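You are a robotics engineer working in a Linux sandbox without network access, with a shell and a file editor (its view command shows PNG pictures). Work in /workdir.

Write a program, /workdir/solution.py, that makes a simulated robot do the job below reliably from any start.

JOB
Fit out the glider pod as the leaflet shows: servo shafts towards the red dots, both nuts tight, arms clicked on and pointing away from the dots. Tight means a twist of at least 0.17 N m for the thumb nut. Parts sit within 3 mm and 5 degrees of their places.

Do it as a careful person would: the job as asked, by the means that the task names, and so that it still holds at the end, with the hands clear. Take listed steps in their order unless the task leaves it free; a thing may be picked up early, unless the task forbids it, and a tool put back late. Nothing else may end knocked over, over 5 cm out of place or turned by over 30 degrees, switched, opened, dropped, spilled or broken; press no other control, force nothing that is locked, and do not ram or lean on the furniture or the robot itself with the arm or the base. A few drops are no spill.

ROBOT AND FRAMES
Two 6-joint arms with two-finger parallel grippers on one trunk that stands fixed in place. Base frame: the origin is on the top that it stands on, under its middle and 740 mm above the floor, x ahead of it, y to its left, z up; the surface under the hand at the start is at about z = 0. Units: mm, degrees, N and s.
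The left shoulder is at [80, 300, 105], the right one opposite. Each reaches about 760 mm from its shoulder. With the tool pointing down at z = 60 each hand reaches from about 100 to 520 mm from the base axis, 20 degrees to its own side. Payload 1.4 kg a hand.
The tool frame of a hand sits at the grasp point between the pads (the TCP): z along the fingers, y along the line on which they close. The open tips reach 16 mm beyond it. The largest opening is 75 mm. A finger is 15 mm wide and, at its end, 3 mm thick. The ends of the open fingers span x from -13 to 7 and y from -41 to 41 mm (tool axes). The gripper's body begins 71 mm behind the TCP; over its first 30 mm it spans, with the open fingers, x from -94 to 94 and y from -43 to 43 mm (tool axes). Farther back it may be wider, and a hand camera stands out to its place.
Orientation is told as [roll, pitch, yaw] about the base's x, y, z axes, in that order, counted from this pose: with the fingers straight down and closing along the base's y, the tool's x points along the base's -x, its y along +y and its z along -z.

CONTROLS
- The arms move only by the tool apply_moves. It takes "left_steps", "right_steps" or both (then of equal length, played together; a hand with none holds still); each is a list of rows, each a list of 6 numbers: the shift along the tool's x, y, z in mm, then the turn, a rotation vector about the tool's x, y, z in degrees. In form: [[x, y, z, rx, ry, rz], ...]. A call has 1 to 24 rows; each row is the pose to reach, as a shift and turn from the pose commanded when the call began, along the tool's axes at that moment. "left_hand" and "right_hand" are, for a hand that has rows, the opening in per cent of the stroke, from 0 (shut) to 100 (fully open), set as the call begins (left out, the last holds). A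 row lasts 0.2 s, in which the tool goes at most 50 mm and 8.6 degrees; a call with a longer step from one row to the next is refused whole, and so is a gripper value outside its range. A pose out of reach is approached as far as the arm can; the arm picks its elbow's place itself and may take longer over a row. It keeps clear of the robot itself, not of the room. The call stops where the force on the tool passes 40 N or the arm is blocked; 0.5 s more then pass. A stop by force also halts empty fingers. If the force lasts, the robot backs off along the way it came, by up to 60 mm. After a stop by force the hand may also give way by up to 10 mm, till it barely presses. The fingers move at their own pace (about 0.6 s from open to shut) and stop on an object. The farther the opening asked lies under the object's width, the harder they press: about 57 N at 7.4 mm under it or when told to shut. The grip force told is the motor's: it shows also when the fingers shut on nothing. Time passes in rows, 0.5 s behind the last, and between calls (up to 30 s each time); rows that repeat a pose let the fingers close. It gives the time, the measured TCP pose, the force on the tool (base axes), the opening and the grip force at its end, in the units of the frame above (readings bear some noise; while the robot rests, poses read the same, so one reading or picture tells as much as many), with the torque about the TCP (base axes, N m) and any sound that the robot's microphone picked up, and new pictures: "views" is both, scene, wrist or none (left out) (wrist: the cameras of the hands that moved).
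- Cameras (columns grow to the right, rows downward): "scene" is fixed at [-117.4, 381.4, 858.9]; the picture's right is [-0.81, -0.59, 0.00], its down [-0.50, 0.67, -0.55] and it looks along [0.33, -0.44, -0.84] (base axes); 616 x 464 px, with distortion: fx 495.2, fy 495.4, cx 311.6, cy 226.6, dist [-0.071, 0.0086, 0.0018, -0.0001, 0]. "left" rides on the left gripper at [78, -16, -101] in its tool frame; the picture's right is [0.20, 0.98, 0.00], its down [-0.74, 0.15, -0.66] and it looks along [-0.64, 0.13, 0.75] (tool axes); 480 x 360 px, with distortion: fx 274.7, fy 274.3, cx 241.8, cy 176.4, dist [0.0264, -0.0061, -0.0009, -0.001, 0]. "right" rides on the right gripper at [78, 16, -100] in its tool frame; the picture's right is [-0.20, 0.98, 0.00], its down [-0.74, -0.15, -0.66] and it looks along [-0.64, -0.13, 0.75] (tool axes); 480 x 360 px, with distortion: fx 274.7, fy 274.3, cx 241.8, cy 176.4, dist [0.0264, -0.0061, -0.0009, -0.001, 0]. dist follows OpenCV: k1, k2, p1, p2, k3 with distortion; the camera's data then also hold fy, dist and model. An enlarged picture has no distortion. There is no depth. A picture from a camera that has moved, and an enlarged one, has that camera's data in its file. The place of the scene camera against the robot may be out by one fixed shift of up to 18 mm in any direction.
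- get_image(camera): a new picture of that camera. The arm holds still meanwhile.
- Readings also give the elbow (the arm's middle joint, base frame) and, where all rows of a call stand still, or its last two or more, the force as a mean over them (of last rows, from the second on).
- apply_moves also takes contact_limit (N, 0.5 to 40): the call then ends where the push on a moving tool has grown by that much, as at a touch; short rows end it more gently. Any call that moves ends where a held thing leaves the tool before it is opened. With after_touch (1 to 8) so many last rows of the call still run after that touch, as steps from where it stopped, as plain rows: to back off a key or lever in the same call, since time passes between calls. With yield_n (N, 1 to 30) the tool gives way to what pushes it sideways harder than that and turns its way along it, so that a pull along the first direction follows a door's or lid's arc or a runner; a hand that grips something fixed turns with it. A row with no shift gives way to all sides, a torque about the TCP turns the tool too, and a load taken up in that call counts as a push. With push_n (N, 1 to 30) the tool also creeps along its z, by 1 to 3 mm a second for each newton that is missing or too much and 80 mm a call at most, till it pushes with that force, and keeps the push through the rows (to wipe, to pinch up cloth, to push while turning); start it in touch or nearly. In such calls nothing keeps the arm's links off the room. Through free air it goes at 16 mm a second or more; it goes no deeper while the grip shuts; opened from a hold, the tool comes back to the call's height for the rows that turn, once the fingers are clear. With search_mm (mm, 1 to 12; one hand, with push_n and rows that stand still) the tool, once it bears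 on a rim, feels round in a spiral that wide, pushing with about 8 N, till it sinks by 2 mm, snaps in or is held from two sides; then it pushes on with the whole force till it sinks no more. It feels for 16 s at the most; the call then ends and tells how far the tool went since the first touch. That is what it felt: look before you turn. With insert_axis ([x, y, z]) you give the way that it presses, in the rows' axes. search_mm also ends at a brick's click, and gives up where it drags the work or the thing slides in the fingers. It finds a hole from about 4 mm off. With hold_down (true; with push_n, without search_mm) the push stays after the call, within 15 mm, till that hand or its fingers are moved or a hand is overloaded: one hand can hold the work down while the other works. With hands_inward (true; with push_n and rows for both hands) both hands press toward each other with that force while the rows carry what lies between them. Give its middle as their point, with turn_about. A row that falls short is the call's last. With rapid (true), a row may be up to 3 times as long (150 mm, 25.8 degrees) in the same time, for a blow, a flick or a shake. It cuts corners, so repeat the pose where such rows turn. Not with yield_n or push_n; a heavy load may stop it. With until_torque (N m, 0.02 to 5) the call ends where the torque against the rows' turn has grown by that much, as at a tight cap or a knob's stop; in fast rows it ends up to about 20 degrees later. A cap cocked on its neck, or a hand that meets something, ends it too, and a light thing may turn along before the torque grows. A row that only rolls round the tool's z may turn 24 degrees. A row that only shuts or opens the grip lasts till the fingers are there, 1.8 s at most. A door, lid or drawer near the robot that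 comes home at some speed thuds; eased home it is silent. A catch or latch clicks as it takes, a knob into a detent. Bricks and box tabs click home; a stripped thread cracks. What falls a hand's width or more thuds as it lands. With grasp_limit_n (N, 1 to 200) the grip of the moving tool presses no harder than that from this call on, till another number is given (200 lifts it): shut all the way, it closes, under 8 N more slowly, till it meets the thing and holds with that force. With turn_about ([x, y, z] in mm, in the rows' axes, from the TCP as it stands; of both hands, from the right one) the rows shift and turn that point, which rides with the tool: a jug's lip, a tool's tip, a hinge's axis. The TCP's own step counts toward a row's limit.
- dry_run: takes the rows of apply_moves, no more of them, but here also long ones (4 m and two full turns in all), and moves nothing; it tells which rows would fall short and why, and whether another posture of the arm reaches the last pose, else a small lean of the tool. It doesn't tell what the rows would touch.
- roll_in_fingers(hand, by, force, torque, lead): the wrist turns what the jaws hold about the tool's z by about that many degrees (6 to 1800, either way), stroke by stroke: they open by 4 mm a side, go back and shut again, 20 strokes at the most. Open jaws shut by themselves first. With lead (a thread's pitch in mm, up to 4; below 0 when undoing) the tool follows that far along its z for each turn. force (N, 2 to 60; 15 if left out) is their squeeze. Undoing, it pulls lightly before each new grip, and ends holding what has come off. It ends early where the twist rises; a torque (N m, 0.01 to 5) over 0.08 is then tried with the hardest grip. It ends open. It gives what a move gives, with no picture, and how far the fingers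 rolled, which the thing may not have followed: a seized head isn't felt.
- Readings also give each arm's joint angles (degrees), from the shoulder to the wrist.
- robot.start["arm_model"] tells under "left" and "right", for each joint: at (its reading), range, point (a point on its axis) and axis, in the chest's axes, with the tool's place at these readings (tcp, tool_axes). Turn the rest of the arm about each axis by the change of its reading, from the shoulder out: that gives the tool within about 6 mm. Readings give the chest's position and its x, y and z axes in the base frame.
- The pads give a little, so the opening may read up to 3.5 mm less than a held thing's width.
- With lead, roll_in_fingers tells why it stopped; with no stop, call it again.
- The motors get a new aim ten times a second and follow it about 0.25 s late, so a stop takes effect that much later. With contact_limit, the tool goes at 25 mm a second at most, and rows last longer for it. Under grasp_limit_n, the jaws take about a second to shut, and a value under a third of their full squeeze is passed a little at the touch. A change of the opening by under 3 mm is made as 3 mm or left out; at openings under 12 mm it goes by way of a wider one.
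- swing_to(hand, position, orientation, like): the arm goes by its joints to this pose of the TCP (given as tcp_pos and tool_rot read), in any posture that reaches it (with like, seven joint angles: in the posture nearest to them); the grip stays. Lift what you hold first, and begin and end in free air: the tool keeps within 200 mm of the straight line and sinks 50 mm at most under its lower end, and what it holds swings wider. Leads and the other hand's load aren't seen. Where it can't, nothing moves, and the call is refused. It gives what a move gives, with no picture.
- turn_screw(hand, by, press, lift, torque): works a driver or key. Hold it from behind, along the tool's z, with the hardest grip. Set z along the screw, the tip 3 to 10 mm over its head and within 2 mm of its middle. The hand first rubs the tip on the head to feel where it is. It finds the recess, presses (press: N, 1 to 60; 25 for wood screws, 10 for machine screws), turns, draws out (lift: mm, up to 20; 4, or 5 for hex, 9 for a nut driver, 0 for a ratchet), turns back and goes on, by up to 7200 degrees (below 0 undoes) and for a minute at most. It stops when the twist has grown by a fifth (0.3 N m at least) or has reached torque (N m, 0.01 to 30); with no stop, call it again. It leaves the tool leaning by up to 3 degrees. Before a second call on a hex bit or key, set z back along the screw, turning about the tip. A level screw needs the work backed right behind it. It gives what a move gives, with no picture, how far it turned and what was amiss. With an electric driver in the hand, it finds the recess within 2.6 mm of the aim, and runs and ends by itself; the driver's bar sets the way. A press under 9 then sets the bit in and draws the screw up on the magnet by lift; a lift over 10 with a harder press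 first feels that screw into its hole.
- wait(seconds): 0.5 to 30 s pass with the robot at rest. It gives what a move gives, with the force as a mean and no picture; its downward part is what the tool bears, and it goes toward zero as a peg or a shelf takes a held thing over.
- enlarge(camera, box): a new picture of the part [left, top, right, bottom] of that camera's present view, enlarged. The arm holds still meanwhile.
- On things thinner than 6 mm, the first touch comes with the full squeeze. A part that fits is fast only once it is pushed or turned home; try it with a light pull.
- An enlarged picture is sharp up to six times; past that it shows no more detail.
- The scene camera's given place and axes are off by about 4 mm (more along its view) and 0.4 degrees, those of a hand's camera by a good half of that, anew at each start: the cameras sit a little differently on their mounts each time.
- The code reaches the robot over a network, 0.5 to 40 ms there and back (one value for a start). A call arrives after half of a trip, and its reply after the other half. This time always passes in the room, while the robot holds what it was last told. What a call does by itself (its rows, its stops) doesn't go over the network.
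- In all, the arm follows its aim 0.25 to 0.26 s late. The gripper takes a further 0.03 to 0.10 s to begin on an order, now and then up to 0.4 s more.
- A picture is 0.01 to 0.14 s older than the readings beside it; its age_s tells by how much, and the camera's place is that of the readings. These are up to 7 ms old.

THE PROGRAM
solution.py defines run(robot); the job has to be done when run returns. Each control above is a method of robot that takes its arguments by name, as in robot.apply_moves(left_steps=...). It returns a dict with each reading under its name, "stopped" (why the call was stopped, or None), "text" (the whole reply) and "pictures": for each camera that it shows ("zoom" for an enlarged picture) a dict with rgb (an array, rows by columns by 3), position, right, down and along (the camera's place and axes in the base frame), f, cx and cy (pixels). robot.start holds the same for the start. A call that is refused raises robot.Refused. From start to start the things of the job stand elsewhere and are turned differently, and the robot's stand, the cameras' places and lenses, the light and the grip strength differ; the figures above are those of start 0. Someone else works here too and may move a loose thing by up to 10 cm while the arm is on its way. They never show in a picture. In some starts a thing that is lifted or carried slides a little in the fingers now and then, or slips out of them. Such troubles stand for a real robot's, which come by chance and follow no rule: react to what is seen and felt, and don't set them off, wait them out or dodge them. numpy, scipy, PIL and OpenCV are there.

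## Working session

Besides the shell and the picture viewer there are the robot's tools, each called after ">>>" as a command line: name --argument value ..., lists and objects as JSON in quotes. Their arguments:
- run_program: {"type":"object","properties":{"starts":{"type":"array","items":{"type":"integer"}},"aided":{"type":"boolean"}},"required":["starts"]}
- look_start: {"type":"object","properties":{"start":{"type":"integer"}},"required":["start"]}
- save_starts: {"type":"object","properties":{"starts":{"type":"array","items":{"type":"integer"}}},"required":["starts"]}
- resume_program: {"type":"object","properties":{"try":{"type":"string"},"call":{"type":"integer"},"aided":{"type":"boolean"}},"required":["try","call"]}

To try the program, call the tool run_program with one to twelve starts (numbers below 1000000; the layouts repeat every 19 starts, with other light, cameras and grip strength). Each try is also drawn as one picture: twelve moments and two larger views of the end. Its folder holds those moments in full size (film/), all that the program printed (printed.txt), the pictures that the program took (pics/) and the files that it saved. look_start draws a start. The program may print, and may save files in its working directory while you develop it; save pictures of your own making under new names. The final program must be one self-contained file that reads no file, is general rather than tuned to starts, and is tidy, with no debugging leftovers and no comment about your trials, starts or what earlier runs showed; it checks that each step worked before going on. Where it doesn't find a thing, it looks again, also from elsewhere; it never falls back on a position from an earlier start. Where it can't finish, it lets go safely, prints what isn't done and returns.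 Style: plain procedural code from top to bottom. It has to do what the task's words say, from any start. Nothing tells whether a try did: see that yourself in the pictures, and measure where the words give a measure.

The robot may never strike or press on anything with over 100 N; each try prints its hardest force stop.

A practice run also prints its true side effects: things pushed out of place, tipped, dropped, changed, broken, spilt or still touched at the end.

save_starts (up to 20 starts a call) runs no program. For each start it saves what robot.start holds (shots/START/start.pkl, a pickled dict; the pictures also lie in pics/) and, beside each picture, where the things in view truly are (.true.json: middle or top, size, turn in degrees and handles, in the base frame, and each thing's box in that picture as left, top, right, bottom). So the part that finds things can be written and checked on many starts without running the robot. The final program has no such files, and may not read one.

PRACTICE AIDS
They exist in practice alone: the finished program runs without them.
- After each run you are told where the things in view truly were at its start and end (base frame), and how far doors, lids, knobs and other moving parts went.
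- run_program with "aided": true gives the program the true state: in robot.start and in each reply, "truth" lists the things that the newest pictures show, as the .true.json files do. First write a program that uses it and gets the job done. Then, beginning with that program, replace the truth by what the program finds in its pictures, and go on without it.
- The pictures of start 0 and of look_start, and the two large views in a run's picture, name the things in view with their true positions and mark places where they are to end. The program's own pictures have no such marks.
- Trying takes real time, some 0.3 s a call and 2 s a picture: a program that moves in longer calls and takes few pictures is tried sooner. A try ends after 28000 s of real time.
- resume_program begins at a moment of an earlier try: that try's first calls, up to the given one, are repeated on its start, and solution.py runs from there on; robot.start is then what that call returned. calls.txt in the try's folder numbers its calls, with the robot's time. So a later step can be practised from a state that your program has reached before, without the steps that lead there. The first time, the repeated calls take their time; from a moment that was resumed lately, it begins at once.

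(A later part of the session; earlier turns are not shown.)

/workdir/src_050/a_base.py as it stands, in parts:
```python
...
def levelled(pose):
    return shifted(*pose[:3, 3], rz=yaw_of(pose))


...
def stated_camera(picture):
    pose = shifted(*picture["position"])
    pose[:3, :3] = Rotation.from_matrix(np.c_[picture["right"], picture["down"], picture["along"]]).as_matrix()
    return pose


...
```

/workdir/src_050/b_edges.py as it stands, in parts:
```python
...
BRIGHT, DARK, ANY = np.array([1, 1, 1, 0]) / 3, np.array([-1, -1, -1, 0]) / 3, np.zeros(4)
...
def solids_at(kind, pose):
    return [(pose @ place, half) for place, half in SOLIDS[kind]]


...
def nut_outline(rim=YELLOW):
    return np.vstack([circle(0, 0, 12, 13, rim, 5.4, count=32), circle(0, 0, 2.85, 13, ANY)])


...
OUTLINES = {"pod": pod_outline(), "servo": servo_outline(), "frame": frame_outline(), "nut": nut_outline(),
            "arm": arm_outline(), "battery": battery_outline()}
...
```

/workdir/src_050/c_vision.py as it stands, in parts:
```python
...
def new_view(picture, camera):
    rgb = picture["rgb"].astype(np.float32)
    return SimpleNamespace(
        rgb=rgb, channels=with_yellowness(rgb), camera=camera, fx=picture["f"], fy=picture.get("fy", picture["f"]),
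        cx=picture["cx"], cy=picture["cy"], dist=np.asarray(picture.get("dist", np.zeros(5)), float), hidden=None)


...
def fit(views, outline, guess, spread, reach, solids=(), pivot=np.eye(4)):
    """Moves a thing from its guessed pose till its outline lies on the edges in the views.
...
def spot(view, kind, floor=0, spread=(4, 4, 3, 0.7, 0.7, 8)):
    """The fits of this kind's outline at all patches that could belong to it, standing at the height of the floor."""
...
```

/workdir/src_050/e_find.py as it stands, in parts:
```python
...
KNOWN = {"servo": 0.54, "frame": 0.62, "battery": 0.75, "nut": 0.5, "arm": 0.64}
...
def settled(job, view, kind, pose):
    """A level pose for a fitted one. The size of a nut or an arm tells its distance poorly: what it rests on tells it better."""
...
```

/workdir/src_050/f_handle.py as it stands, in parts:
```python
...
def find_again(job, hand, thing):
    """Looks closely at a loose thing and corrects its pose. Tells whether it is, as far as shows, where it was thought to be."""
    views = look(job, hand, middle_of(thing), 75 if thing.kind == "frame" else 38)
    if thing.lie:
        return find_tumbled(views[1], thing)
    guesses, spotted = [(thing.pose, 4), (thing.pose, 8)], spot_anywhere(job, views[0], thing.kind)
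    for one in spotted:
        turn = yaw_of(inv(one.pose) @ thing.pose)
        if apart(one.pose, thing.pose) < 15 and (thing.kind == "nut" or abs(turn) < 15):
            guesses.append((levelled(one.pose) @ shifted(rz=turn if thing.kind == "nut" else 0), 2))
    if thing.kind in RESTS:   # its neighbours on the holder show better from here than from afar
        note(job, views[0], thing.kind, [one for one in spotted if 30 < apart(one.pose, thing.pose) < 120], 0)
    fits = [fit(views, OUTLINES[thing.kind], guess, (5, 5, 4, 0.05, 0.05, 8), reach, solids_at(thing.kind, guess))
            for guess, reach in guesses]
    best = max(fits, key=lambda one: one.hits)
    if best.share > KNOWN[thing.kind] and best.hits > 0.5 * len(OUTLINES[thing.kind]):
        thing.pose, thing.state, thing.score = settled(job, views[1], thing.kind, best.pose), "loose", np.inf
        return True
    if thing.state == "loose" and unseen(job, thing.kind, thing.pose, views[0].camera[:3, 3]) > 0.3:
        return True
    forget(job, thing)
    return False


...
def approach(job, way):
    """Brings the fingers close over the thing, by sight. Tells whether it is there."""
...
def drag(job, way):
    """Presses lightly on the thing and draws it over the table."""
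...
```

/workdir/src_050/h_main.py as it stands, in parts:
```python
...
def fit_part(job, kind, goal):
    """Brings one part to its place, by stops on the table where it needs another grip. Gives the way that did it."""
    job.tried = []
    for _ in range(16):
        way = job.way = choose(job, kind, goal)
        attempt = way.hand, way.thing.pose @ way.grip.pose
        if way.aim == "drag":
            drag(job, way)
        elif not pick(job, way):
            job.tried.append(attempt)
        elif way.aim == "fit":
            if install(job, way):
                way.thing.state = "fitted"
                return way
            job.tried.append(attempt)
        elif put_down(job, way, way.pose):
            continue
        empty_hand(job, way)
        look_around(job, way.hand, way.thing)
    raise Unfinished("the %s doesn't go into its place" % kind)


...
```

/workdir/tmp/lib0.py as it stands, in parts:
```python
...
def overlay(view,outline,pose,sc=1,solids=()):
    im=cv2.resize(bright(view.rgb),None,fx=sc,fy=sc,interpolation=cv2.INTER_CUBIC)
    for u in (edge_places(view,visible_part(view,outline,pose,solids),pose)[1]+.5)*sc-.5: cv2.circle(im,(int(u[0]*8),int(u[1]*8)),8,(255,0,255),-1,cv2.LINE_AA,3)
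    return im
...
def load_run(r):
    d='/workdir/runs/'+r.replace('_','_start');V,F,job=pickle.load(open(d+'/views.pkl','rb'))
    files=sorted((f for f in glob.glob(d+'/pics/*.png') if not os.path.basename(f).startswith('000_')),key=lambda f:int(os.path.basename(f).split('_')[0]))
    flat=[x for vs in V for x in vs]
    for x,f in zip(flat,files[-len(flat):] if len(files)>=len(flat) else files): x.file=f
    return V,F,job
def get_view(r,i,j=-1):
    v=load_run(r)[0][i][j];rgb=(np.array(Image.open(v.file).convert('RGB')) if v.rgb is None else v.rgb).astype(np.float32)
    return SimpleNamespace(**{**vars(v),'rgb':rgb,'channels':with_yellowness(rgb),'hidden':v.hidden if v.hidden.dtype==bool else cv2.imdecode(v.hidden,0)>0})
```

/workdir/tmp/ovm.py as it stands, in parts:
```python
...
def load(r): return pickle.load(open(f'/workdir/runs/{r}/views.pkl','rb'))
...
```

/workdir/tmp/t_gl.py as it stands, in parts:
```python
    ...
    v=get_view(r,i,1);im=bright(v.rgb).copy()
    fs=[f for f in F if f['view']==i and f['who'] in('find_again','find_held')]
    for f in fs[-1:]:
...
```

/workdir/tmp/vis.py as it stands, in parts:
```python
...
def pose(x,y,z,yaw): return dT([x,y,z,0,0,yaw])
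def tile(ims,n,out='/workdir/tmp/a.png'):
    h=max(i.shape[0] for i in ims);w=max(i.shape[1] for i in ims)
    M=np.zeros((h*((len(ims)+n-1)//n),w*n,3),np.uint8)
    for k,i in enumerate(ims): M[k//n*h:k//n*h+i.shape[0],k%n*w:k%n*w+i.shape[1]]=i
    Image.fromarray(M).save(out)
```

>>> run_program --starts '[302,435,321,416]'

```text
start 302: the program ran to its end; ended at 25 s after 356 calls; force stops 0; side effects: none; picture: runs/061_start302/film.png
truly, at the start (base frame, mm): standard servo middle [256.0, 293.0, 23.0], turned 45.0 degrees; standard servo middle [258.0, 108.0, 23.0], turned 21.0 degrees; clamp frame middle [314.0, -85.0, 18.0], turned -90.0 degrees; receiver battery middle [290.0, 211.0, 15.0], turned -170.0 degrees; servo arm middle [182.0, -243.0, 21.0], turned -90.0 degrees; servo arm middle [234.0, -243.0, 21.0], turned -90.0 degrees; servo arm middle [286.0, -243.0, 21.0], turned -90.0 degrees; top spar middle [294.0, 343.0, 15.0], turned 0.0 degrees; top spar middle [294.0, 374.0, 15.0], turned 0.0 degrees; trailing edge strip middle [294.0, 405.0, 18.0], turned 0.0 degrees; leading edge strip middle [294.0, 436.0, 20.0], turned 0.0 degrees; slotted spar middle [294.0, 467.0, 19.0], turned 0.0 degrees; slotted spar middle [294.0, 498.0, 19.0], turned 0.0 degrees; glider leaflet middle [527.0, 70.0, 133.0], turned -96.0 degrees; locating rod middle [401.0, 625.0, 23.0], turned -90.0 degrees; wing joiner rod middle [367.0, 625.0, 24.0], turned -90.0 degrees
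truly, at the end (base frame, mm): standard servo middle [256.0, 293.0, 23.0], turned 45.0 degrees; standard servo middle [320.0, 121.0, 23.0], turned -161.0 degrees; clamp frame middle [314.0, -85.0, 18.0], turned -90.0 degrees; receiver battery middle [290.0, 211.0, 15.0], turned -170.0 degrees; servo arm middle [182.0, -243.0, 21.0], turned -90.0 degrees; servo arm middle [234.0, -243.0, 21.0], turned -90.0 degrees; servo arm middle [286.0, -243.0, 21.0], turned -90.0 degrees; top spar middle [294.0, 374.0, 15.0], turned 0.0 degrees; trailing edge strip middle [294.0, 405.0, 18.0], turned 0.0 degrees; top spar middle [294.0, 343.0, 15.0], turned 0.0 degrees; leading edge strip middle [294.0, 436.0, 20.0], turned 0.0 degrees; slotted spar middle [294.0, 467.0, 19.0], turned 0.0 degrees; slotted spar middle [294.0, 498.0, 19.0], turned 0.0 degrees; wing joiner rod middle [367.0, 625.0, 24.0], turned -90.0 degrees; locating rod middle [401.0, 625.0, 23.0], turned -90.0 degrees; glider leaflet middle [527.0, 70.0, 133.0], turned -96.0 degrees

start 435: the program ran to its end; ended at 22 s after 356 calls; force stops 0; side effects: none; picture: runs/061_start435/film.png
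truly, at the start (base frame, mm): standard servo middle [256.0, 293.0, 23.0], turned 45.0 degrees; standard servo middle [258.0, 108.0, 23.0], turned 21.0 degrees; standard servo middle [320.0, 121.0, 23.0], turned -161.0 degrees; clamp frame middle [314.0, -85.0, 18.0], turned -90.0 degrees; receiver battery middle [290.0, 211.0, 15.0], turned -170.0 degrees; servo arm middle [182.0, -243.0, 21.0], turned -90.0 degrees; servo arm middle [234.0, -243.0, 21.0], turned -90.0 degrees; thumb nut middle [121.0, -199.0, 7.0], turned -40.0 degrees; thumb nut middle [129.0, -355.0, 7.0], turned 127.0 degrees; top spar middle [294.0, 343.0, 15.0], turned 0.0 degrees; top spar middle [294.0, 374.0, 15.0], turned 0.0 degrees; trailing edge strip middle [294.0, 405.0, 18.0], turned 0.0 degrees; leading edge strip middle [294.0, 436.0, 20.0], turned 0.0 degrees; slotted spar middle [294.0, 467.0, 19.0], turned 0.0 degrees; slotted spar middle [294.0, 498.0, 19.0], turned 0.0 degrees; glider leaflet middle [527.0, 70.0, 133.0], turned -96.0 degrees
truly, at the end (base frame, mm): standard servo middle [256.0, 293.0, 23.0], turned 45.0 degrees; standard servo middle [258.0, 108.0, 23.0], turned 21.0 degrees; standard servo middle [320.0, 121.0, 23.0], turned -161.0 degrees; clamp frame middle [314.0, -85.0, 18.0], turned -90.0 degrees; receiver battery middle [290.0, 211.0, 15.0], turned -170.0 degrees; servo arm middle [286.0, -243.0, 21.0], turned -90.0 degrees; top spar middle [294.0, 374.0, 15.0], turned 0.0 degrees; trailing edge strip middle [294.0, 405.0, 18.0], turned 0.0 degrees; top spar middle [294.0, 343.0, 15.0], turned 0.0 degrees; leading edge strip middle [294.0, 436.0, 20.0], turned 0.0 degrees; slotted spar middle [294.0, 467.0, 19.0], turned 0.0 degrees; slotted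 spar middle [294.0, 498.0, 19.0], turned 0.0 degrees; glider leaflet middle [527.0, 70.0, 133.0], turned -96.0 degrees

start 321: the program ran to its end; ended at 22 s after 357 calls; force stops 0; side effects: none; picture: runs/061_start321/film.png
truly, at the start (base frame, mm): standard servo middle [256.0, 293.0, 23.0], turned 45.0 degrees; standard servo middle [258.0, 108.0, 23.0], turned 21.0 degrees; standard servo middle [320.0, 121.0, 23.0], turned -161.0 degrees; clamp frame middle [314.0, -85.0, 18.0], turned -90.0 degrees; receiver battery middle [290.0, 211.0, 15.0], turned -170.0 degrees; servo arm middle [286.0, -243.0, 21.0], turned -90.0 degrees; thumb nut middle [121.0, -199.0, 7.0], turned -40.0 degrees; thumb nut middle [129.0, -355.0, 7.0], turned 127.0 degrees; top spar middle [294.0, 343.0, 15.0], turned 0.0 degrees; top spar middle [294.0, 374.0, 15.0], turned 0.0 degrees; trailing edge strip middle [294.0, 405.0, 18.0], turned 0.0 degrees; leading edge strip middle [294.0, 436.0, 20.0], turned 0.0 degrees; slotted spar middle [294.0, 467.0, 19.0], turned 0.0 degrees; slotted spar middle [294.0, 498.0, 19.0], turned 0.0 degrees; glider leaflet middle [527.0, 70.0, 133.0], turned -96.0 degrees; locating rod middle [401.0, 625.0, 23.0], turned -90.0 degrees
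truly, at the end (base frame, mm): standard servo middle [256.0, 293.0, 23.0], turned 45.0 degrees; standard servo middle [258.0, 108.0, 23.0], turned 21.0 degrees; standard servo middle [320.0, 121.0, 23.0], turned -161.0 degrees; clamp frame middle [314.0, -85.0, 18.0], turned -90.0 degrees; receiver battery middle [290.0, 211.0, 15.0], turned -170.0 degrees; servo arm middle [182.0, -243.0, 21.0], turned -90.0 degrees; servo arm middle [234.0, -243.0, 21.0], turned -90.0 degrees; servo arm middle [286.0, -243.0, 21.0], turned -90.0 degrees; thumb nut middle [121.0, -199.0, 7.0], turned -40.0 degrees; thumb nut middle [129.0, -355.0, 7.0], turned 127.0 degrees; top spar middle [294.0, 374.0, 15.0], turned 0.0 degrees; trailing edge strip middle [294.0, 405.0, 18.0], turned 0.0 degrees; top spar middle [294.0, 343.0, 15.0], turned 0.0 degrees; leading edge strip middle [294.0, 436.0, 20.0], turned 0.0 degrees; slotted spar middle [294.0, 467.0, 19.0], turned 0.0 degrees; slotted spar middle [294.0, 498.0, 19.0], turned 0.0 degrees

start 416: the program ran to its end; ended at 36 s after 356 calls; force stops 0; side effects: none; picture: runs/061_start416/film.png
truly, at the start (base frame, mm): standard servo middle [256.0, 293.0, 23.0], turned 45.0 degrees; standard servo middle [258.0, 108.0, 23.0], turned 21.0 degrees; standard servo middle [320.0, 121.0, 23.0], turned -161.0 degrees; receiver battery middle [290.0, 211.0, 15.0], turned -170.0 degrees; servo arm middle [182.0, -243.0, 21.0], turned -90.0 degrees; servo arm middle [234.0, -243.0, 21.0], turned -90.0 degrees; servo arm middle [286.0, -243.0, 21.0], turned -90.0 degrees; thumb nut middle [121.0, -199.0, 7.0], turned -40.0 degrees; thumb nut middle [129.0, -355.0, 7.0], turned 127.0 degrees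; top spar middle [294.0, 343.0, 15.0], turned 0.0 degrees; top spar middle [294.0, 374.0, 15.0], turned 0.0 degrees; trailing edge strip middle [294.0, 405.0, 18.0], turned 0.0 degrees; leading edge strip middle [294.0, 436.0, 20.0], turned 0.0 degrees; slotted spar middle [294.0, 467.0, 19.0], turned 0.0 degrees; slotted spar middle [294.0, 498.0, 19.0], turned 0.0 degrees; glider leaflet middle [527.0, 70.0, 133.0], turned -96.0 degrees
truly, at the end (base frame, mm): standard servo middle [256.0, 293.0, 23.0], turned 45.0 degrees; standard servo middle [258.0, 108.0, 23.0], turned 21.0 degrees; standard servo middle [320.0, 121.0, 23.0], turned -161.0 degrees; clamp frame middle [314.0, -85.0, 18.0], turned -90.0 degrees; receiver battery middle [290.0, 211.0, 15.0], turned -170.0 degrees; servo arm middle [286.0, -243.0, 21.0], turned -90.0 degrees; thumb nut middle [129.0, -355.0, 7.0], turned 127.0 degrees; top spar middle [294.0, 374.0, 15.0], turned 0.0 degrees; trailing edge strip middle [294.0, 405.0, 18.0], turned 0.0 degrees; top spar middle [294.0, 343.0, 15.0], turned 0.0 degrees; leading edge strip middle [294.0, 436.0, 20.0], turned 0.0 degrees; slotted spar middle [294.0, 467.0, 19.0], turned 0.0 degrees; slotted spar middle [294.0, 498.0, 19.0], turned 0.0 degrees; glider leaflet middle [527.0, 70.0, 133.0], turned -96.0 degrees
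```

```bash
cd /workdir && cat runs/061_start*/log.txt | grep -v "^  #"
```

```text
/workdir/runs/060_start302 728 [ 138.02 -359.61   -2.  ] [ 7.98 -4.62 -1.66]
0 19 -30 rrrrrrrrrrrrrrrrrrrrrrrrrrrrrrrr##rrr
0 19 -34 rrrrrrrrrrrrrrrrrrrrrrrrrrrrrrrr#rrrr
0 19 -37 rrrrrrrrrrrrrrr#########rrrrrrrr#rrrr
0 9 -30 rrrrrrrrrrrrrrrrrrrrrrrrrrrrrrr###rrr
0 9 -34 rrrrrrrrrrrrr##rrrrrrrrrrrrrrrrr#rrrr
0 9 -37 rrrrrrrrrrrrr###########rrrrrrrr#rrrr
-3 19 -30 rrrrrrrrrrrrrrrrrrrrrrrrrrrrrrrr#rrrr
-3 19 -34 rrrrrrrrrrrrrrrrrrrrrrrrrrrrrrrrrrrrr
-3 19 -37 rrrrrrrrrrrrrrrrrrrrrrrrrrrrrrrrrrrrr
-3 9 -30 rrrrrrrrrrrrrrrrrrrrrrrrrrrrrrrr##rrr
-3 9 -34 rrrrrrrrrrrrrrrrrrrrrrrrrrrrrrrrrrrrr
-3 9 -37 rrrrrrrrrrrrrrr##rrrrrrrrrrrrrrrrrrrr
/workdir/runs/060_start302 728 [ 138.02 -359.61   -2.  ] [ 7.98 -4.62 -1.66]
0 19 -30 rrrrrrrrrrrrrrrrrrrrrrrrrrrrrrrr##rrr
0 19 -34 rrrrrrrrrrrrrrrrrrrrrrrrrrrrrrrr#rrrr
0 19 -37 rrrrrrrrrrrrrrr#########rrrrrrrr#rrrr
0 9 -30 rrrrrrrrrrrrrrrrrrrrrrrrrrrrrrrr##rrr
0 9 -34 rrrrrrrrrrrrr##rrrrrrrrrrrrrrrrr#rrrr
0 9 -37 rrrrrrrrrrrrr###########rrrrrrrrrrrrr
-3 19 -30 rrrrrrrrrrrrrrrrrrrrrrrrrrrrrrrrrrrrr
-3 19 -34 rrrrrrrrrrrrrrrrrrrrrrrrrrrrrrrrrrrrr
-3 19 -37 rrrrrrrrrrrrrrrr#rrrrrrrrrrrrrrrrrrrr
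-3 9 -30 rrrrrrrrrrrrrrrrrrrrrrrrrrrrrrrrr#rrr
-3 9 -34 rrrrrrrrrrrrrrrrrrrrrrrrrrrrrrrrrrrrr
-3 9 -37 rrrrrrrrrrrrrrr#rrrrrrrrrrrrrrrrrrrrr
/workdir/runs/060_start302 728 [ 138.02 -359.61   -2.  ] [ 7.98 -4.62 -1.66]
0 19 -30 rrrrrrrrrrrrrrrrrrrrrrrrrrrrrrrr##rrr
0 19 -34 rrrrrrrrrrrrrrr#rrrrrrrrrrrrrrrr#rrrr
0 19 -37 rrrrrrrrrrrrrrr#########rrrrrrrr#rrrr
0 9 -30 rrrrrrrrrrrrr#rrrrrrrrrrrrrrrrr###rrr
0 9 -34 rrrrrrrrrrrrr###rrrrrrrrrrrrrrrr#rrrr
0 9 -37 rrrrrrrrrrrr############rrrrrrrr#rrrr
-3 19 -30 rrrrrrrrrrrrrrrrrrrrrrrrrrrrrrrr#rrrr
-3 19 -34 rrrrrrrrrrrrrrrrrrrrrrrrrrrrrrrrrrrrr
-3 19 -37 rrrrrrrrrrrrrrrr#rrrrrrrrrrrrrrrrrrrr
-3 9 -30 rrrrrrrrrrrrrrrrrrrrrrrrrrrrrrrr##rrr
-3 9 -34 rrrrrrrrrrrrrrrrrrrrrrrrrrrrrrrrrrrrr
-3 9 -37 rrrrrrrrrrrrrr###rrrrrrrrrrrrrrrrrrrr
/workdir/runs/060_start302 728 [ 138.02 -359.61   -2.  ] [ 7.98 -4.62 -1.66]
0 19 -30 rrrrrrrrrrrrrrrrrrrrrrrrrrrrrrrr##rrr
0 19 -34 rrrrrrrrrrrrrrrrrrrrrrrrrrrrrrrr#rrrr
0 19 -37 rrrrrrrrrrrrrrr#########rrrrrrrr#rrrr
0 9 -30 rrrrrrrrrrrrrrrrrrrrrrrrrrrrrrrr##rrr
0 9 -34 rrrrrrrrrrrrr##rrrrrrrrrrrrrrrrr#rrrr
0 9 -37 rrrrrrrrrrrrr###########rrrrrrrr#rrrr
-3 19 -30 rrrrrrrrrrrrrrrrrrrrrrrrrrrrrrrr#rrrr
-3 19 -34 rrrrrrrrrrrrrrrrrrrrrrrrrrrrrrrrrrrrr
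-3 19 -37 rrrrrrrrrrrrrrrr#rrrrrrrrrrrrrrrrrrrr
-3 9 -30 rrrrrrrrrrrrrrrrrrrrrrrrrrrrrrrr##rrr
-3 9 -34 rrrrrrrrrrrrrrrrrrrrrrrrrrrrrrrrrrrrr
-3 9 -37 rrrrrrrrrrrrrr###rrrrrrrrrrrrrrrrrrrr
```

```bash
cd /workdir/tmp && cat > t_gl2.py <<'E'
from lib0 import *
import sys
ims=[];N=len(OUTLINES['nut'])
for d in sorted(glob.glob('/workdir/runs/0[3456]*_start*/views.pkl')):
    r=d.split('/')[-2].replace('start','')
    if int(r[:3])<35: continue
    L=open(d.replace('views.pkl','log.txt')).read()
    import re
    try: V,F,job=load_run(r)
    except Exception as e: continue
    by={}
    for f in F:
        if f['who']=='find_again' and len(f['outline'])==N: by.setdefault(f['view'],[]).append(f)
    for i,fs in by.items():
        sh=[float(x) for x in re.findall(r'v%d find_again sh ([\d.]+)'%i,L)]
        if not sh or max(sh)>0.6: continue
        try: views=[get_view(r,i,j) for j in (0,1)]
        except Exception as e: continue
        for v,c in zip(views,fs[0]['cams']): v.camera=c
        res=[]
        for o in (OUTLINES['nut'],nut_outline(BRIGHT)):
            b=max([fit(views,o,f['guess'],f['spread'],f['reach'],f['solids']) for f in fs],key=lambda x:x.hits);res.append(b)
        print(r,i,'%.2f %d | %.2f %d'%(res[0].share,res[0].hits,res[1].share,res[1].hits),res[1].pose[:3,3]-res[0].pose[:3,3],flush=True)
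        im=overlay(views[1],nut_outline(BRIGHT),res[1].pose);im=cv2.resize(im,(240,180),interpolation=cv2.INTER_AREA)
        cv2.putText(im,'%s:%d %.2f %.2f'%(r,i,res[0].share,res[1].share),(3,14),0,0.45,(0,0,255),1);ims.append(im)
tile(ims,8)
E
timeout 560 python t_gl2.py
```

```text
035_117 169 0.60 53 | 0.66 58 [ 0.58 -1.59 -4.26]
035_117 179 0.56 49 | 0.49 43 [1.06 1.31 0.21]
035_140 158 0.59 52 | 0.66 58 [-0.66 -0.66 -2.97]
038_204 74 0.57 50 | 0.61 54 [ 0.54 -0.45 -1.77]
038_204 75 0.45 40 | 0.19 17 [-0.86  1.13  2.1 ]
038_204 79 0.11 10 | 0.12 11 [-2.75 -0.58  1.  ]
038_204 84 0.27 24 | 0.09 8 [ 1.18 -0.99 -2.84]
038_204 95 0.17 15 | 0.14 12 [-11.75   2.83  -3.22]
038_204 100 0.42 37 | 0.23 20 [-1.05  1.57  2.81]
038_204 105 0.27 24 | 0.09 8 [ 1.21 -1.23 -3.17]
038_209 68 0.43 38 | 0.24 21 [0.54 0.6  3.11]
038_209 72 0.22 19 | 0.18 16 [1.14 1.43 0.27]
038_209 76 0.25 22 | 0.19 17 [0.37 0.34 6.18]
038_210 90 0.00 0 | 0.00 0 [0. 0. 0.]
038_211 135 0.56 49 | 0.14 12 [0.14 0.53 4.7 ]
040_204 71 0.15 13 | 0.11 10 [-0.   -2.82  3.36]
040_218 89 0.00 0 | 0.00 0 [0. 0. 0.]
042_207 28 0.56 49 | 0.31 27 [ 3.02 -1.69  0.43]
042_207 29 0.45 40 | 0.28 25 [ 2.9  -2.33 -5.88]
042_207 46 0.53 47 | 0.26 23 [ 2.08 -0.96 -1.76]
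042_207 47 0.45 40 | 0.28 25 [  2.72  -3.12 -11.35]
042_207 64 0.51 45 | 0.31 27 [ 1.91 -1.37 -3.55]
042_207 65 0.45 40 | 0.28 25 [ 2.83 -2.11 -5.35]
042_207 82 0.53 47 | 0.39 34 [ 2.86 -1.77 -1.3 ]
042_207 83 0.50 44 | 0.27 24 [ 1.87 -2.23 -8.4 ]
042_207 100 0.43 38 | 0.22 19 [ 2.21 -0.34 -3.26]
042_207 117 0.41 36 | 0.18 16 [ 2.29 -0.34 -2.87]
042_207 134 0.43 38 | 0.26 23 [ 2.79 -0.59 -7.51]
042_207 151 0.42 37 | 0.23 20 [ 2.74 -0.66 -8.01]
042_207 168 0.60 53 | 0.40 35 [ 2.97 -1.46  0.94]
047_222 85 0.59 52 | 0.65 57 [0.08 0.53 1.47]
047_223 95 0.47 41 | 0.22 19 [-0.43  0.69  1.37]
047_223 99 0.57 50 | 0.67 59 [ 0.92 -1.05 -3.61]
047_223 100 0.33 29 | 0.12 11 [ 1.38 -2.21 -3.72]
047_223 104 0.58 51 | 0.61 54 [-0.15  0.1   0.45]
047_223 105 0.31 27 | 0.09 8 [ 2.61 -2.46 -5.47]
047_223 110 0.40 35 | 0.09 8 [-0.12 -1.37 -1.17]
047_223 114 0.56 49 | 0.60 53 [-0.55  0.3   1.68]
047_223 115 0.32 28 | 0.11 10 [-0.6   1.3   2.79]
047_223 124 0.59 52 | 0.67 59 [ 0.96 -1.12 -3.78]
047_223 125 0.39 34 | 0.11 10 [-1.51  1.69  3.16]
047_223 130 0.38 33 | 0.15 13 [-2.36  2.59  4.85]
047_223 138 0.58 51 | 0.61 54 [-0.23  0.13  0.79]
047_223 139 0.32 28 | 0.10 9 [-1.17  1.78  4.28]
047_223 153 0.38 33 | 0.11 10 [-4.22  2.72  6.01]
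047_223 158 0.35 31 | 0.09 8 [ 0.16 -0.84 -1.04]
047_223 162 0.56 49 | 0.60 53 [-0.54  0.3   1.65]
047_223 163 0.33 29 | 0.12 11 [-2.57  3.    6.54]
047_224 81 0.00 0 | 0.00 0 [0. 0. 0.]
047_228 113 0.00 0 | 0.00 0 [0. 0. 0.]
047_230 89 0.00 0 | 0.00 0 [0. 0. 0.]
048_223 0 0.60 53 | 0.66 58 [ 0.56 -0.75 -2.69]
048_223 1 0.49 43 | 0.18 16 [-0.78  1.23  2.31]
049_231 77 0.43 38 | 0.62 55 [0.01 0.35 0.96]
049_242 82 0.40 35 | 0.10 9 [-2.62  2.55  3.16]
050_250 68 0.60 53 | 0.65 57 [ 0.47 -2.06 -5.88]
050_250 77 0.00 0 | 0.00 0 [0. 0. 0.]
050_254 82 0.59 52 | 0.36 32 [-0.07  0.2   0.46]
050_257 84 0.60 53 | 0.59 52 [-0.22 -0.88 -2.71]
052_261 80 0.59 52 | 0.67 59 [ 0.95 -0.75 -2.97]
052_261 81 0.34 30 | 0.10 9 [ 0.96  1.31 -1.02]
052_270 72 0.00 0 | 0.00 0 [0. 0. 0.]
052_272 92 0.00 0 | 0.00 0 [0. 0. 0.]
052_273 83 0.00 0 | 0.00 0 [0. 0. 0.]
052_275 76 0.59 52 | 0.65 57 [-0.61  1.71 -4.56]
058_280 79 0.32 28 | 0.10 9 [-0.7   0.57  2.27]
058_291 74 0.00 0 | 0.00 0 [0. 0. 0.]
060_302 79 0.00 0 | 0.00 0 [0. 0. 0.]
060_321 95 0.56 49 | 0.99 87 [-0.44 -0.32 -5.26]
060_435 86 0.42 37 | 0.91 80 [-0.39 -0.39 -6.44]
060_435 103 0.48 42 | 0.94 83 [-0.46 -0.53 -6.69]
060_435 120 0.41 36 | 0.92 81 [-0.56 -0.41 -6.49]
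060_435 137 0.48 42 | 0.93 82 [-0.59 -0.33 -6.61]
060_435 154 0.48 42 | 0.92 81 [-0.6  -0.21 -6.81]
060_435 171 0.50 44 | 0.92 81 [-0.57 -0.3  -6.53]
060_435 188 0.53 47 | 0.97 85 [-0.65 -0.27 -6.77]
060_435 189 0.57 50 | 0.99 87 [-0.83 -0.14 -5.38]
060_435 190 0.53 47 | 1.00 88 [-0.9  -0.21 -5.69]
060_435 193 0.48 42 | 0.94 83 [-0.54 -0.31 -5.07]
```

View /workdir/tmp/a.png

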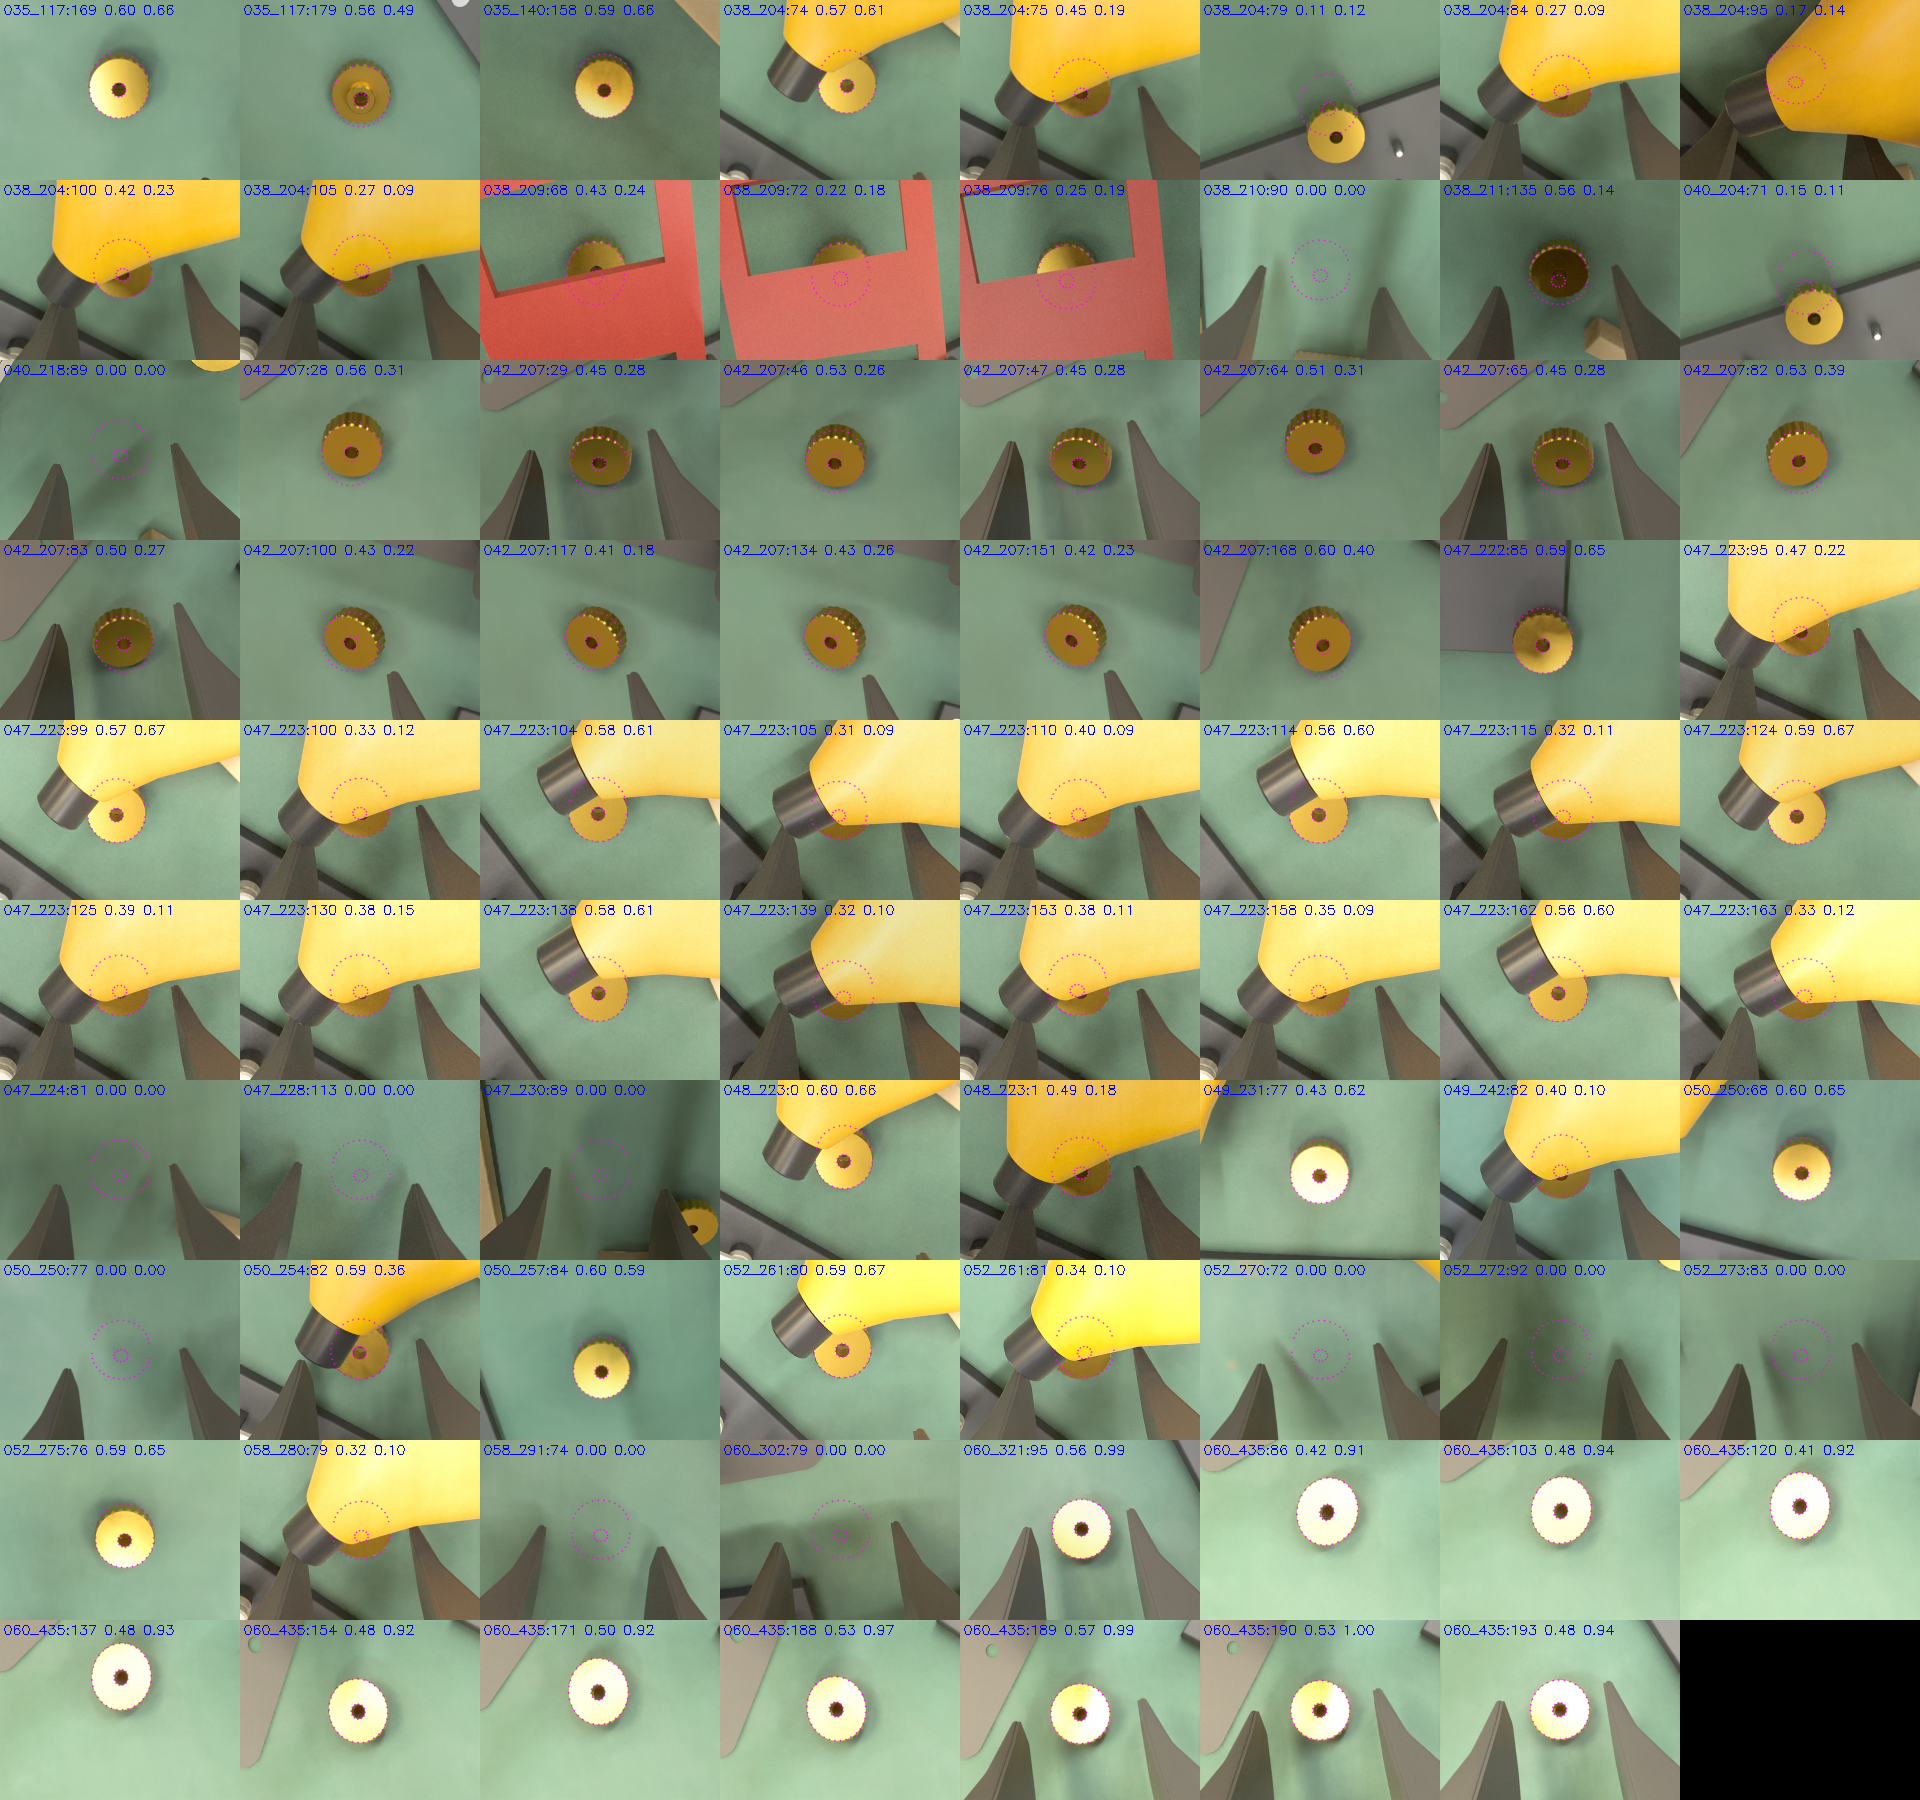

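```bash
cd /workdir && python - <<'E'
import re
p='src/f_handle.py';s=open(p).read()
old='''    fits = [fit(views, OUTLINES[thing.kind], guess, (5, 5, 4, 0.05, 0.05, 8), reach, solids_at(thing.kind, guess))
            for guess, reach in guesses]
    best = max(fits, key=lambda one: one.hits)
    if best.share > KNOWN[thing.kind] and best.hits > 0.5 * len(OUTLINES[thing.kind]):
        thing.pose, thing.state, thing.score = settled(job, views[1], thing.kind, best.pose), "loose", np.inf
        return True
'''
new='''    outlines = [OUTLINES[thing.kind]]
    if thing.kind == "nut":   # from straight above, its face may mirror the light and look white
        outlines.append(nut_outline(BRIGHT))
    for outline in outlines:
        fits = [fit(views, outline, guess, (5, 5, 4, 0.05, 0.05, 8), reach, solids_at(thing.kind, guess)) for guess, reach in guesses]
        best = max(fits, key=lambda one: one.hits)
        if best.share > KNOWN[thing.kind] and best.hits > 0.5 * len(outline):
            thing.pose, thing.state, thing.score = settled(job, views[1], thing.kind, best.pose), "loose", np.inf
            return True
'''
assert s.count(old)==1;s=s.replace(old,new)
open(p,'w').write(s)
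p='src/h_main.py';s=open(p).read()
old='''        if way.aim == "drag":
            drag(job, way)
'''
new='''        if way.aim == "drag" and way.thing.score < np.inf:   # known from afar only: its exact place may yet allow a grip
            if approach(job, way):
                continue
        elif way.aim == "drag":
            drag(job, way)
'''
assert s.count(old)==1;s=s.replace(old,new)
open(p,'w').write(s)
E
diff -r src_050 src -x 'x_*'; cd tmp; cat > t_302.py <<'E'
from lib0 import *
import json
vs=[]
for n in ('652_right','653_zoom'):
    p=json.load(open('/workdir/runs/059_start302/pics/%s.json'%n));p['rgb']=np.array(Image.open('/workdir/runs/059_start302/pics/%s.png'%n).convert('RGB'))
    if 'f' not in p: p['f']=p['fx']
    vs.append(new_view(p,stated_camera(p)))
vs[1].camera=vs[0].camera
g=max(spot(vs[1],'nut'),key=lambda o:o.hits).pose
for o in (OUTLINES['nut'],nut_outline(BRIGHT)):
    f=fit(vs,o,levelled(g),(5,5,4,.05,.05,8),4,solids_at('nut',g));print(f.share,f.hits,f.pose[:3,3])
E
python t_302.py
```

```text
diff -r -x 'x_*' src_050/f_handle.py src/f_handle.py
256,261c256,264
<     fits = [fit(views, OUTLINES[thing.kind], guess, (5, 5, 4, 0.05, 0.05, 8), reach, solids_at(thing.kind, guess))
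<             for guess, reach in guesses]
<     best = max(fits, key=lambda one: one.hits)
<     if best.share > KNOWN[thing.kind] and best.hits > 0.5 * len(OUTLINES[thing.kind]):
<         thing.pose, thing.state, thing.score = settled(job, views[1], thing.kind, best.pose), "loose", np.inf
<         return True
---
>     outlines = [OUTLINES[thing.kind]]
>     if thing.kind == "nut":   # from straight above, its face may mirror the light and look white
>         outlines.append(nut_outline(BRIGHT))
>     for outline in outlines:
>         fits = [fit(views, outline, guess, (5, 5, 4, 0.05, 0.05, 8), reach, solids_at(thing.kind, guess)) for guess, reach in guesses]
>         best = max(fits, key=lambda one: one.hits)
>         if best.share > KNOWN[thing.kind] and best.hits > 0.5 * len(outline):
>             thing.pose, thing.state, thing.score = settled(job, views[1], thing.kind, best.pose), "loose", np.inf
>             return True
diff -r -x 'x_*' src_050/h_main.py src/h_main.py
48c48,51
<         if way.aim == "drag":
---
>         if way.aim == "drag" and way.thing.score < np.inf:   # known from afar only: its exact place may yet allow a grip
>             if approach(job, way):
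>                 continue
>         elif way.aim == "drag":
0.6363636363636364 56 [ 119.88 -362.5     3.67]
0.9886363636363636 87 [ 119.31 -362.6    -1.98]
```

```bash
cd /workdir && python - <<'E'
p='src/h_main.py';s=open(p).read()
old='''allow a grip
            if approach'''
new='''allow a grip
            way.thing.score = np.inf
            if approach'''
assert s.count(old)==1;open(p,'w').write(s.replace(old,new))
E
sed -n 610,665p runs/059_start302/calls.txt | tr '\n' ';'; echo; for n in 617_right 652_right 659_left; do python -c "
import json;p=json.load(open('runs/059_start302/pics/$n.json'));print({k:p[k] for k in p if k in('position','along','t','call')}, list(p))"; done
```

```text
610 708.2 s wait;611 708.2 s get_image;612 712.0 s apply_moves;613 713.0 s wait;614 713.0 s get_image;615 715.4 s apply_moves;616 716.4 s wait;617 716.4 s get_image;618 718.1 s apply_moves;619 719.1 s wait;620 719.1 s get_image;621 722.9 s apply_moves;622 723.9 s wait;623 723.9 s get_image;624 729.3 s apply_moves;625 730.3 s wait;626 730.3 s get_image;627 735.3 s apply_moves;628 736.3 s wait;629 736.3 s get_image;630 738.2 s apply_moves;631 739.2 s wait;632 739.3 s get_image;633 744.6 s apply_moves;634 749.2 s apply_moves;635 750.2 s wait;636 750.2 s get_image;637 754.0 s apply_moves;638 755.0 s wait;639 755.0 s get_image;640 757.3 s apply_moves;641 758.3 s wait;642 758.4 s get_image;643 760.1 s apply_moves;644 761.1 s wait;645 761.1 s get_image;646 764.9 s apply_moves;647 765.9 s wait;648 765.9 s get_image;649 771.3 s apply_moves;650 772.3 s wait;651 772.3 s get_image;652 777.2 s apply_moves;653 778.3 s wait;654 778.3 s get_image;655 780.2 s apply_moves;656 781.2 s wait;657 781.2 s get_image;658 786.6 s apply_moves;659 793.1 s apply_moves;660 793.2 s dry_run;661 793.2 s dry_run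;662 793.3 s dry_run;663 793.3 s dry_run;664 793.3 s dry_run;665 793.4 s dry_run;
{'position': [167.8, -163.5, 206.5], 'along': [0.1659, 0.6499, -0.7417]} ['position', 'right', 'down', 'along', 'f', 'cx', 'cy', 'fy', 'dist', 'model', 'age_s']
{'position': [138.7, -358.4, 232.6], 'along': [0.1952, -0.3246, -0.9255]} ['position', 'right', 'down', 'along', 'f', 'cx', 'cy', 'fy', 'dist', 'model', 'age_s']
{'position': [258.3, 262.9, 251.1], 'along': [0.6273, 0.0341, -0.7781]} ['position', 'right', 'down', 'along', 'f', 'cx', 'cy', 'fy', 'dist', 'model', 'age_s']
```

```bash
cd /workdir && sed -n 560,612p runs/059_start302/calls.txt | grep -v dry_run | tr '\n' ';'; echo; for s in 302 321 340 359 378 397 416 435; do grep -A9 -m1 -E "WAY.*nut right 24 -37" runs/060_start$s/log.txt | grep -E "WAY|near|STOP|short" | cut -c1-200; done
```

```text
560 674.8 s apply_moves;561 676.1 s apply_moves;562 677.5 s apply_moves;563 678.8 s apply_moves;564 680.1 s apply_moves;565 681.4 s apply_moves;566 682.7 s apply_moves;567 683.7 s apply_moves;568 685.2 s apply_moves;569 686.2 s wait;570 686.2 s get_image;571 686.2 s enlarge;572 687.6 s apply_moves;573 688.5 s apply_moves;602 697.1 s apply_moves;603 699.0 s apply_moves;604 700.0 s wait;605 700.0 s get_image;606 700.0 s enlarge;607 702.0 s apply_moves;608 704.9 s apply_moves;609 707.2 s apply_moves;610 708.2 s wait;611 708.2 s get_image;612 712.0 s apply_moves;
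WAY #773 nut right 24 -37 False o43 [ 138.02 -359.61   -2.  ] 81.33 
  #779 near True [-26.3  11.9 131.6  73.5  95.8  -8.9] [ 1.86 -0.39 -1.05  0.29 -0.09  0.38] F [0.8 0.  1.2] M [-0.01  0.06 -0.05] w 43.20 0.00 t 750.20
  #783 near True [-26.5  13.1 131.1  73.2  95.4  -9.1] [ 0.32 -0.35  1.13 -0.32  0.24  0.32] F [-3.1  1.3 -0.3] M [-0.02 -0.03 -0.07] w 43.20 0.00 t 752.00
WAY #620 nut right 24 -37 False o43 [ 137.9  -359.81   -2.  ] 81.47 
  #626 near True [-26.3  11.9 131.3  74.3  96.3  -9.1] [ 4.2  -1.76 -0.12  0.18  0.18  0.08] F [ 2.3 -0.1  0.4] M [-0.03  0.07 -0.03] w 42.70 0.20 t 706.20
  #630 near True [-25.8  13.1 130.9  73.8  95.9  -8.8] [ 0.62 -0.17  0.95  0.12  0.3  -0.07] F [-1.4 -0.6  0.5] M [0.04 0.06 0.03] w 42.70 0.10 t 708.00
WAY #582 nut right 24 -37 False o43 [ 136.79 -359.05   -1.49] 45.15 
  #587 near True [-24.3  12.  131.4  73.7  96.8  -9.9] [ 1.69 -1.75 -0.34  0.01 -0.07  0.79] F [-0.5  0.   1.7] M [-0.02  0.06  0.  ] w 42.80 0.10 t 691.50
  #591 near True [-23.3  13.  131.2  73.6  96.3 -10. ] [ 0.67  0.81  1.29 -0.12  0.57 -0.13] F [-4.3 -0.6 -0.1] M [-0.02 -0.07  0.09] w 42.80 0.00 t 693.40
WAY #637 nut right 24 -37 False o33 [ 134.9  -352.63   -2.  ] 121.35 
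  #643 near True [-50.8  11.4 131.4  74.1  86.3   3.2] [ 2.31  1.37 -1.8  -0.64 -0.42 -0.19] F [ 1.9 -2.7  0.7] M [0.08 0.   0.04] w 32.90 0.10 t 705.70
WAY #593 nut right 24 -37 False o43 [ 136.51 -359.84   -2.  ] 82.71 
  #598 near True [-38.   13.4 130.1  74.6  91.4  -3.8] [ 0.87 -0.65 -1.35 -0.16 -0.15  0.09] F [-0.7 -0.3  0.9] M [ 0.03 -0.01  0.04] w 42.80 0.00 t 705.10
WAY #608 nut right 24 -37 False o33 [ 137.8  -359.37   -2.  ] 82.81 
  #614 apply_moves   right hand out of reach, approached as far as the arm can: row 8 (row 8: the arm would meet the robot's body; short by 3.0 mm and 1.0 degrees)
  #614 near True [-50.3  10.8 131.   74.3  86.8   2.4] [ 0.88  0.76 -5.14 -0.52 -1.05 -0.22] F [-0.1  0.   0.3] M [0.01 0.03 0.04] w 32.90 0.00 t 699.80
WAY #578 nut right 24 -37 False o43 [ 136.45 -359.65   -2.  ] 96.61 
  #583 near True [-29.7  12.4 131.2  73.8  94.8  -8. ] [ 2.11 -1.66 -0.83 -0.07 -0.15  0.42] F [-1.5  0.6  0.6] M [-0.06  0.02 -0.01] w 42.80 0.20 t 714.60
  #587 near True [-29.2  13.7 130.7  73.5  94.4  -7.9] [ 0.61 -0.02  1.19 -0.19  0.37  0.13] F [-1.2  0.4  0.5] M [-0.03 -0.01 -0.02] w 42.80 0.00 t 716.50
WAY #617 nut right 24 -37 False o43 [ 137.96 -361.29   -2.  ] 110.00 
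```

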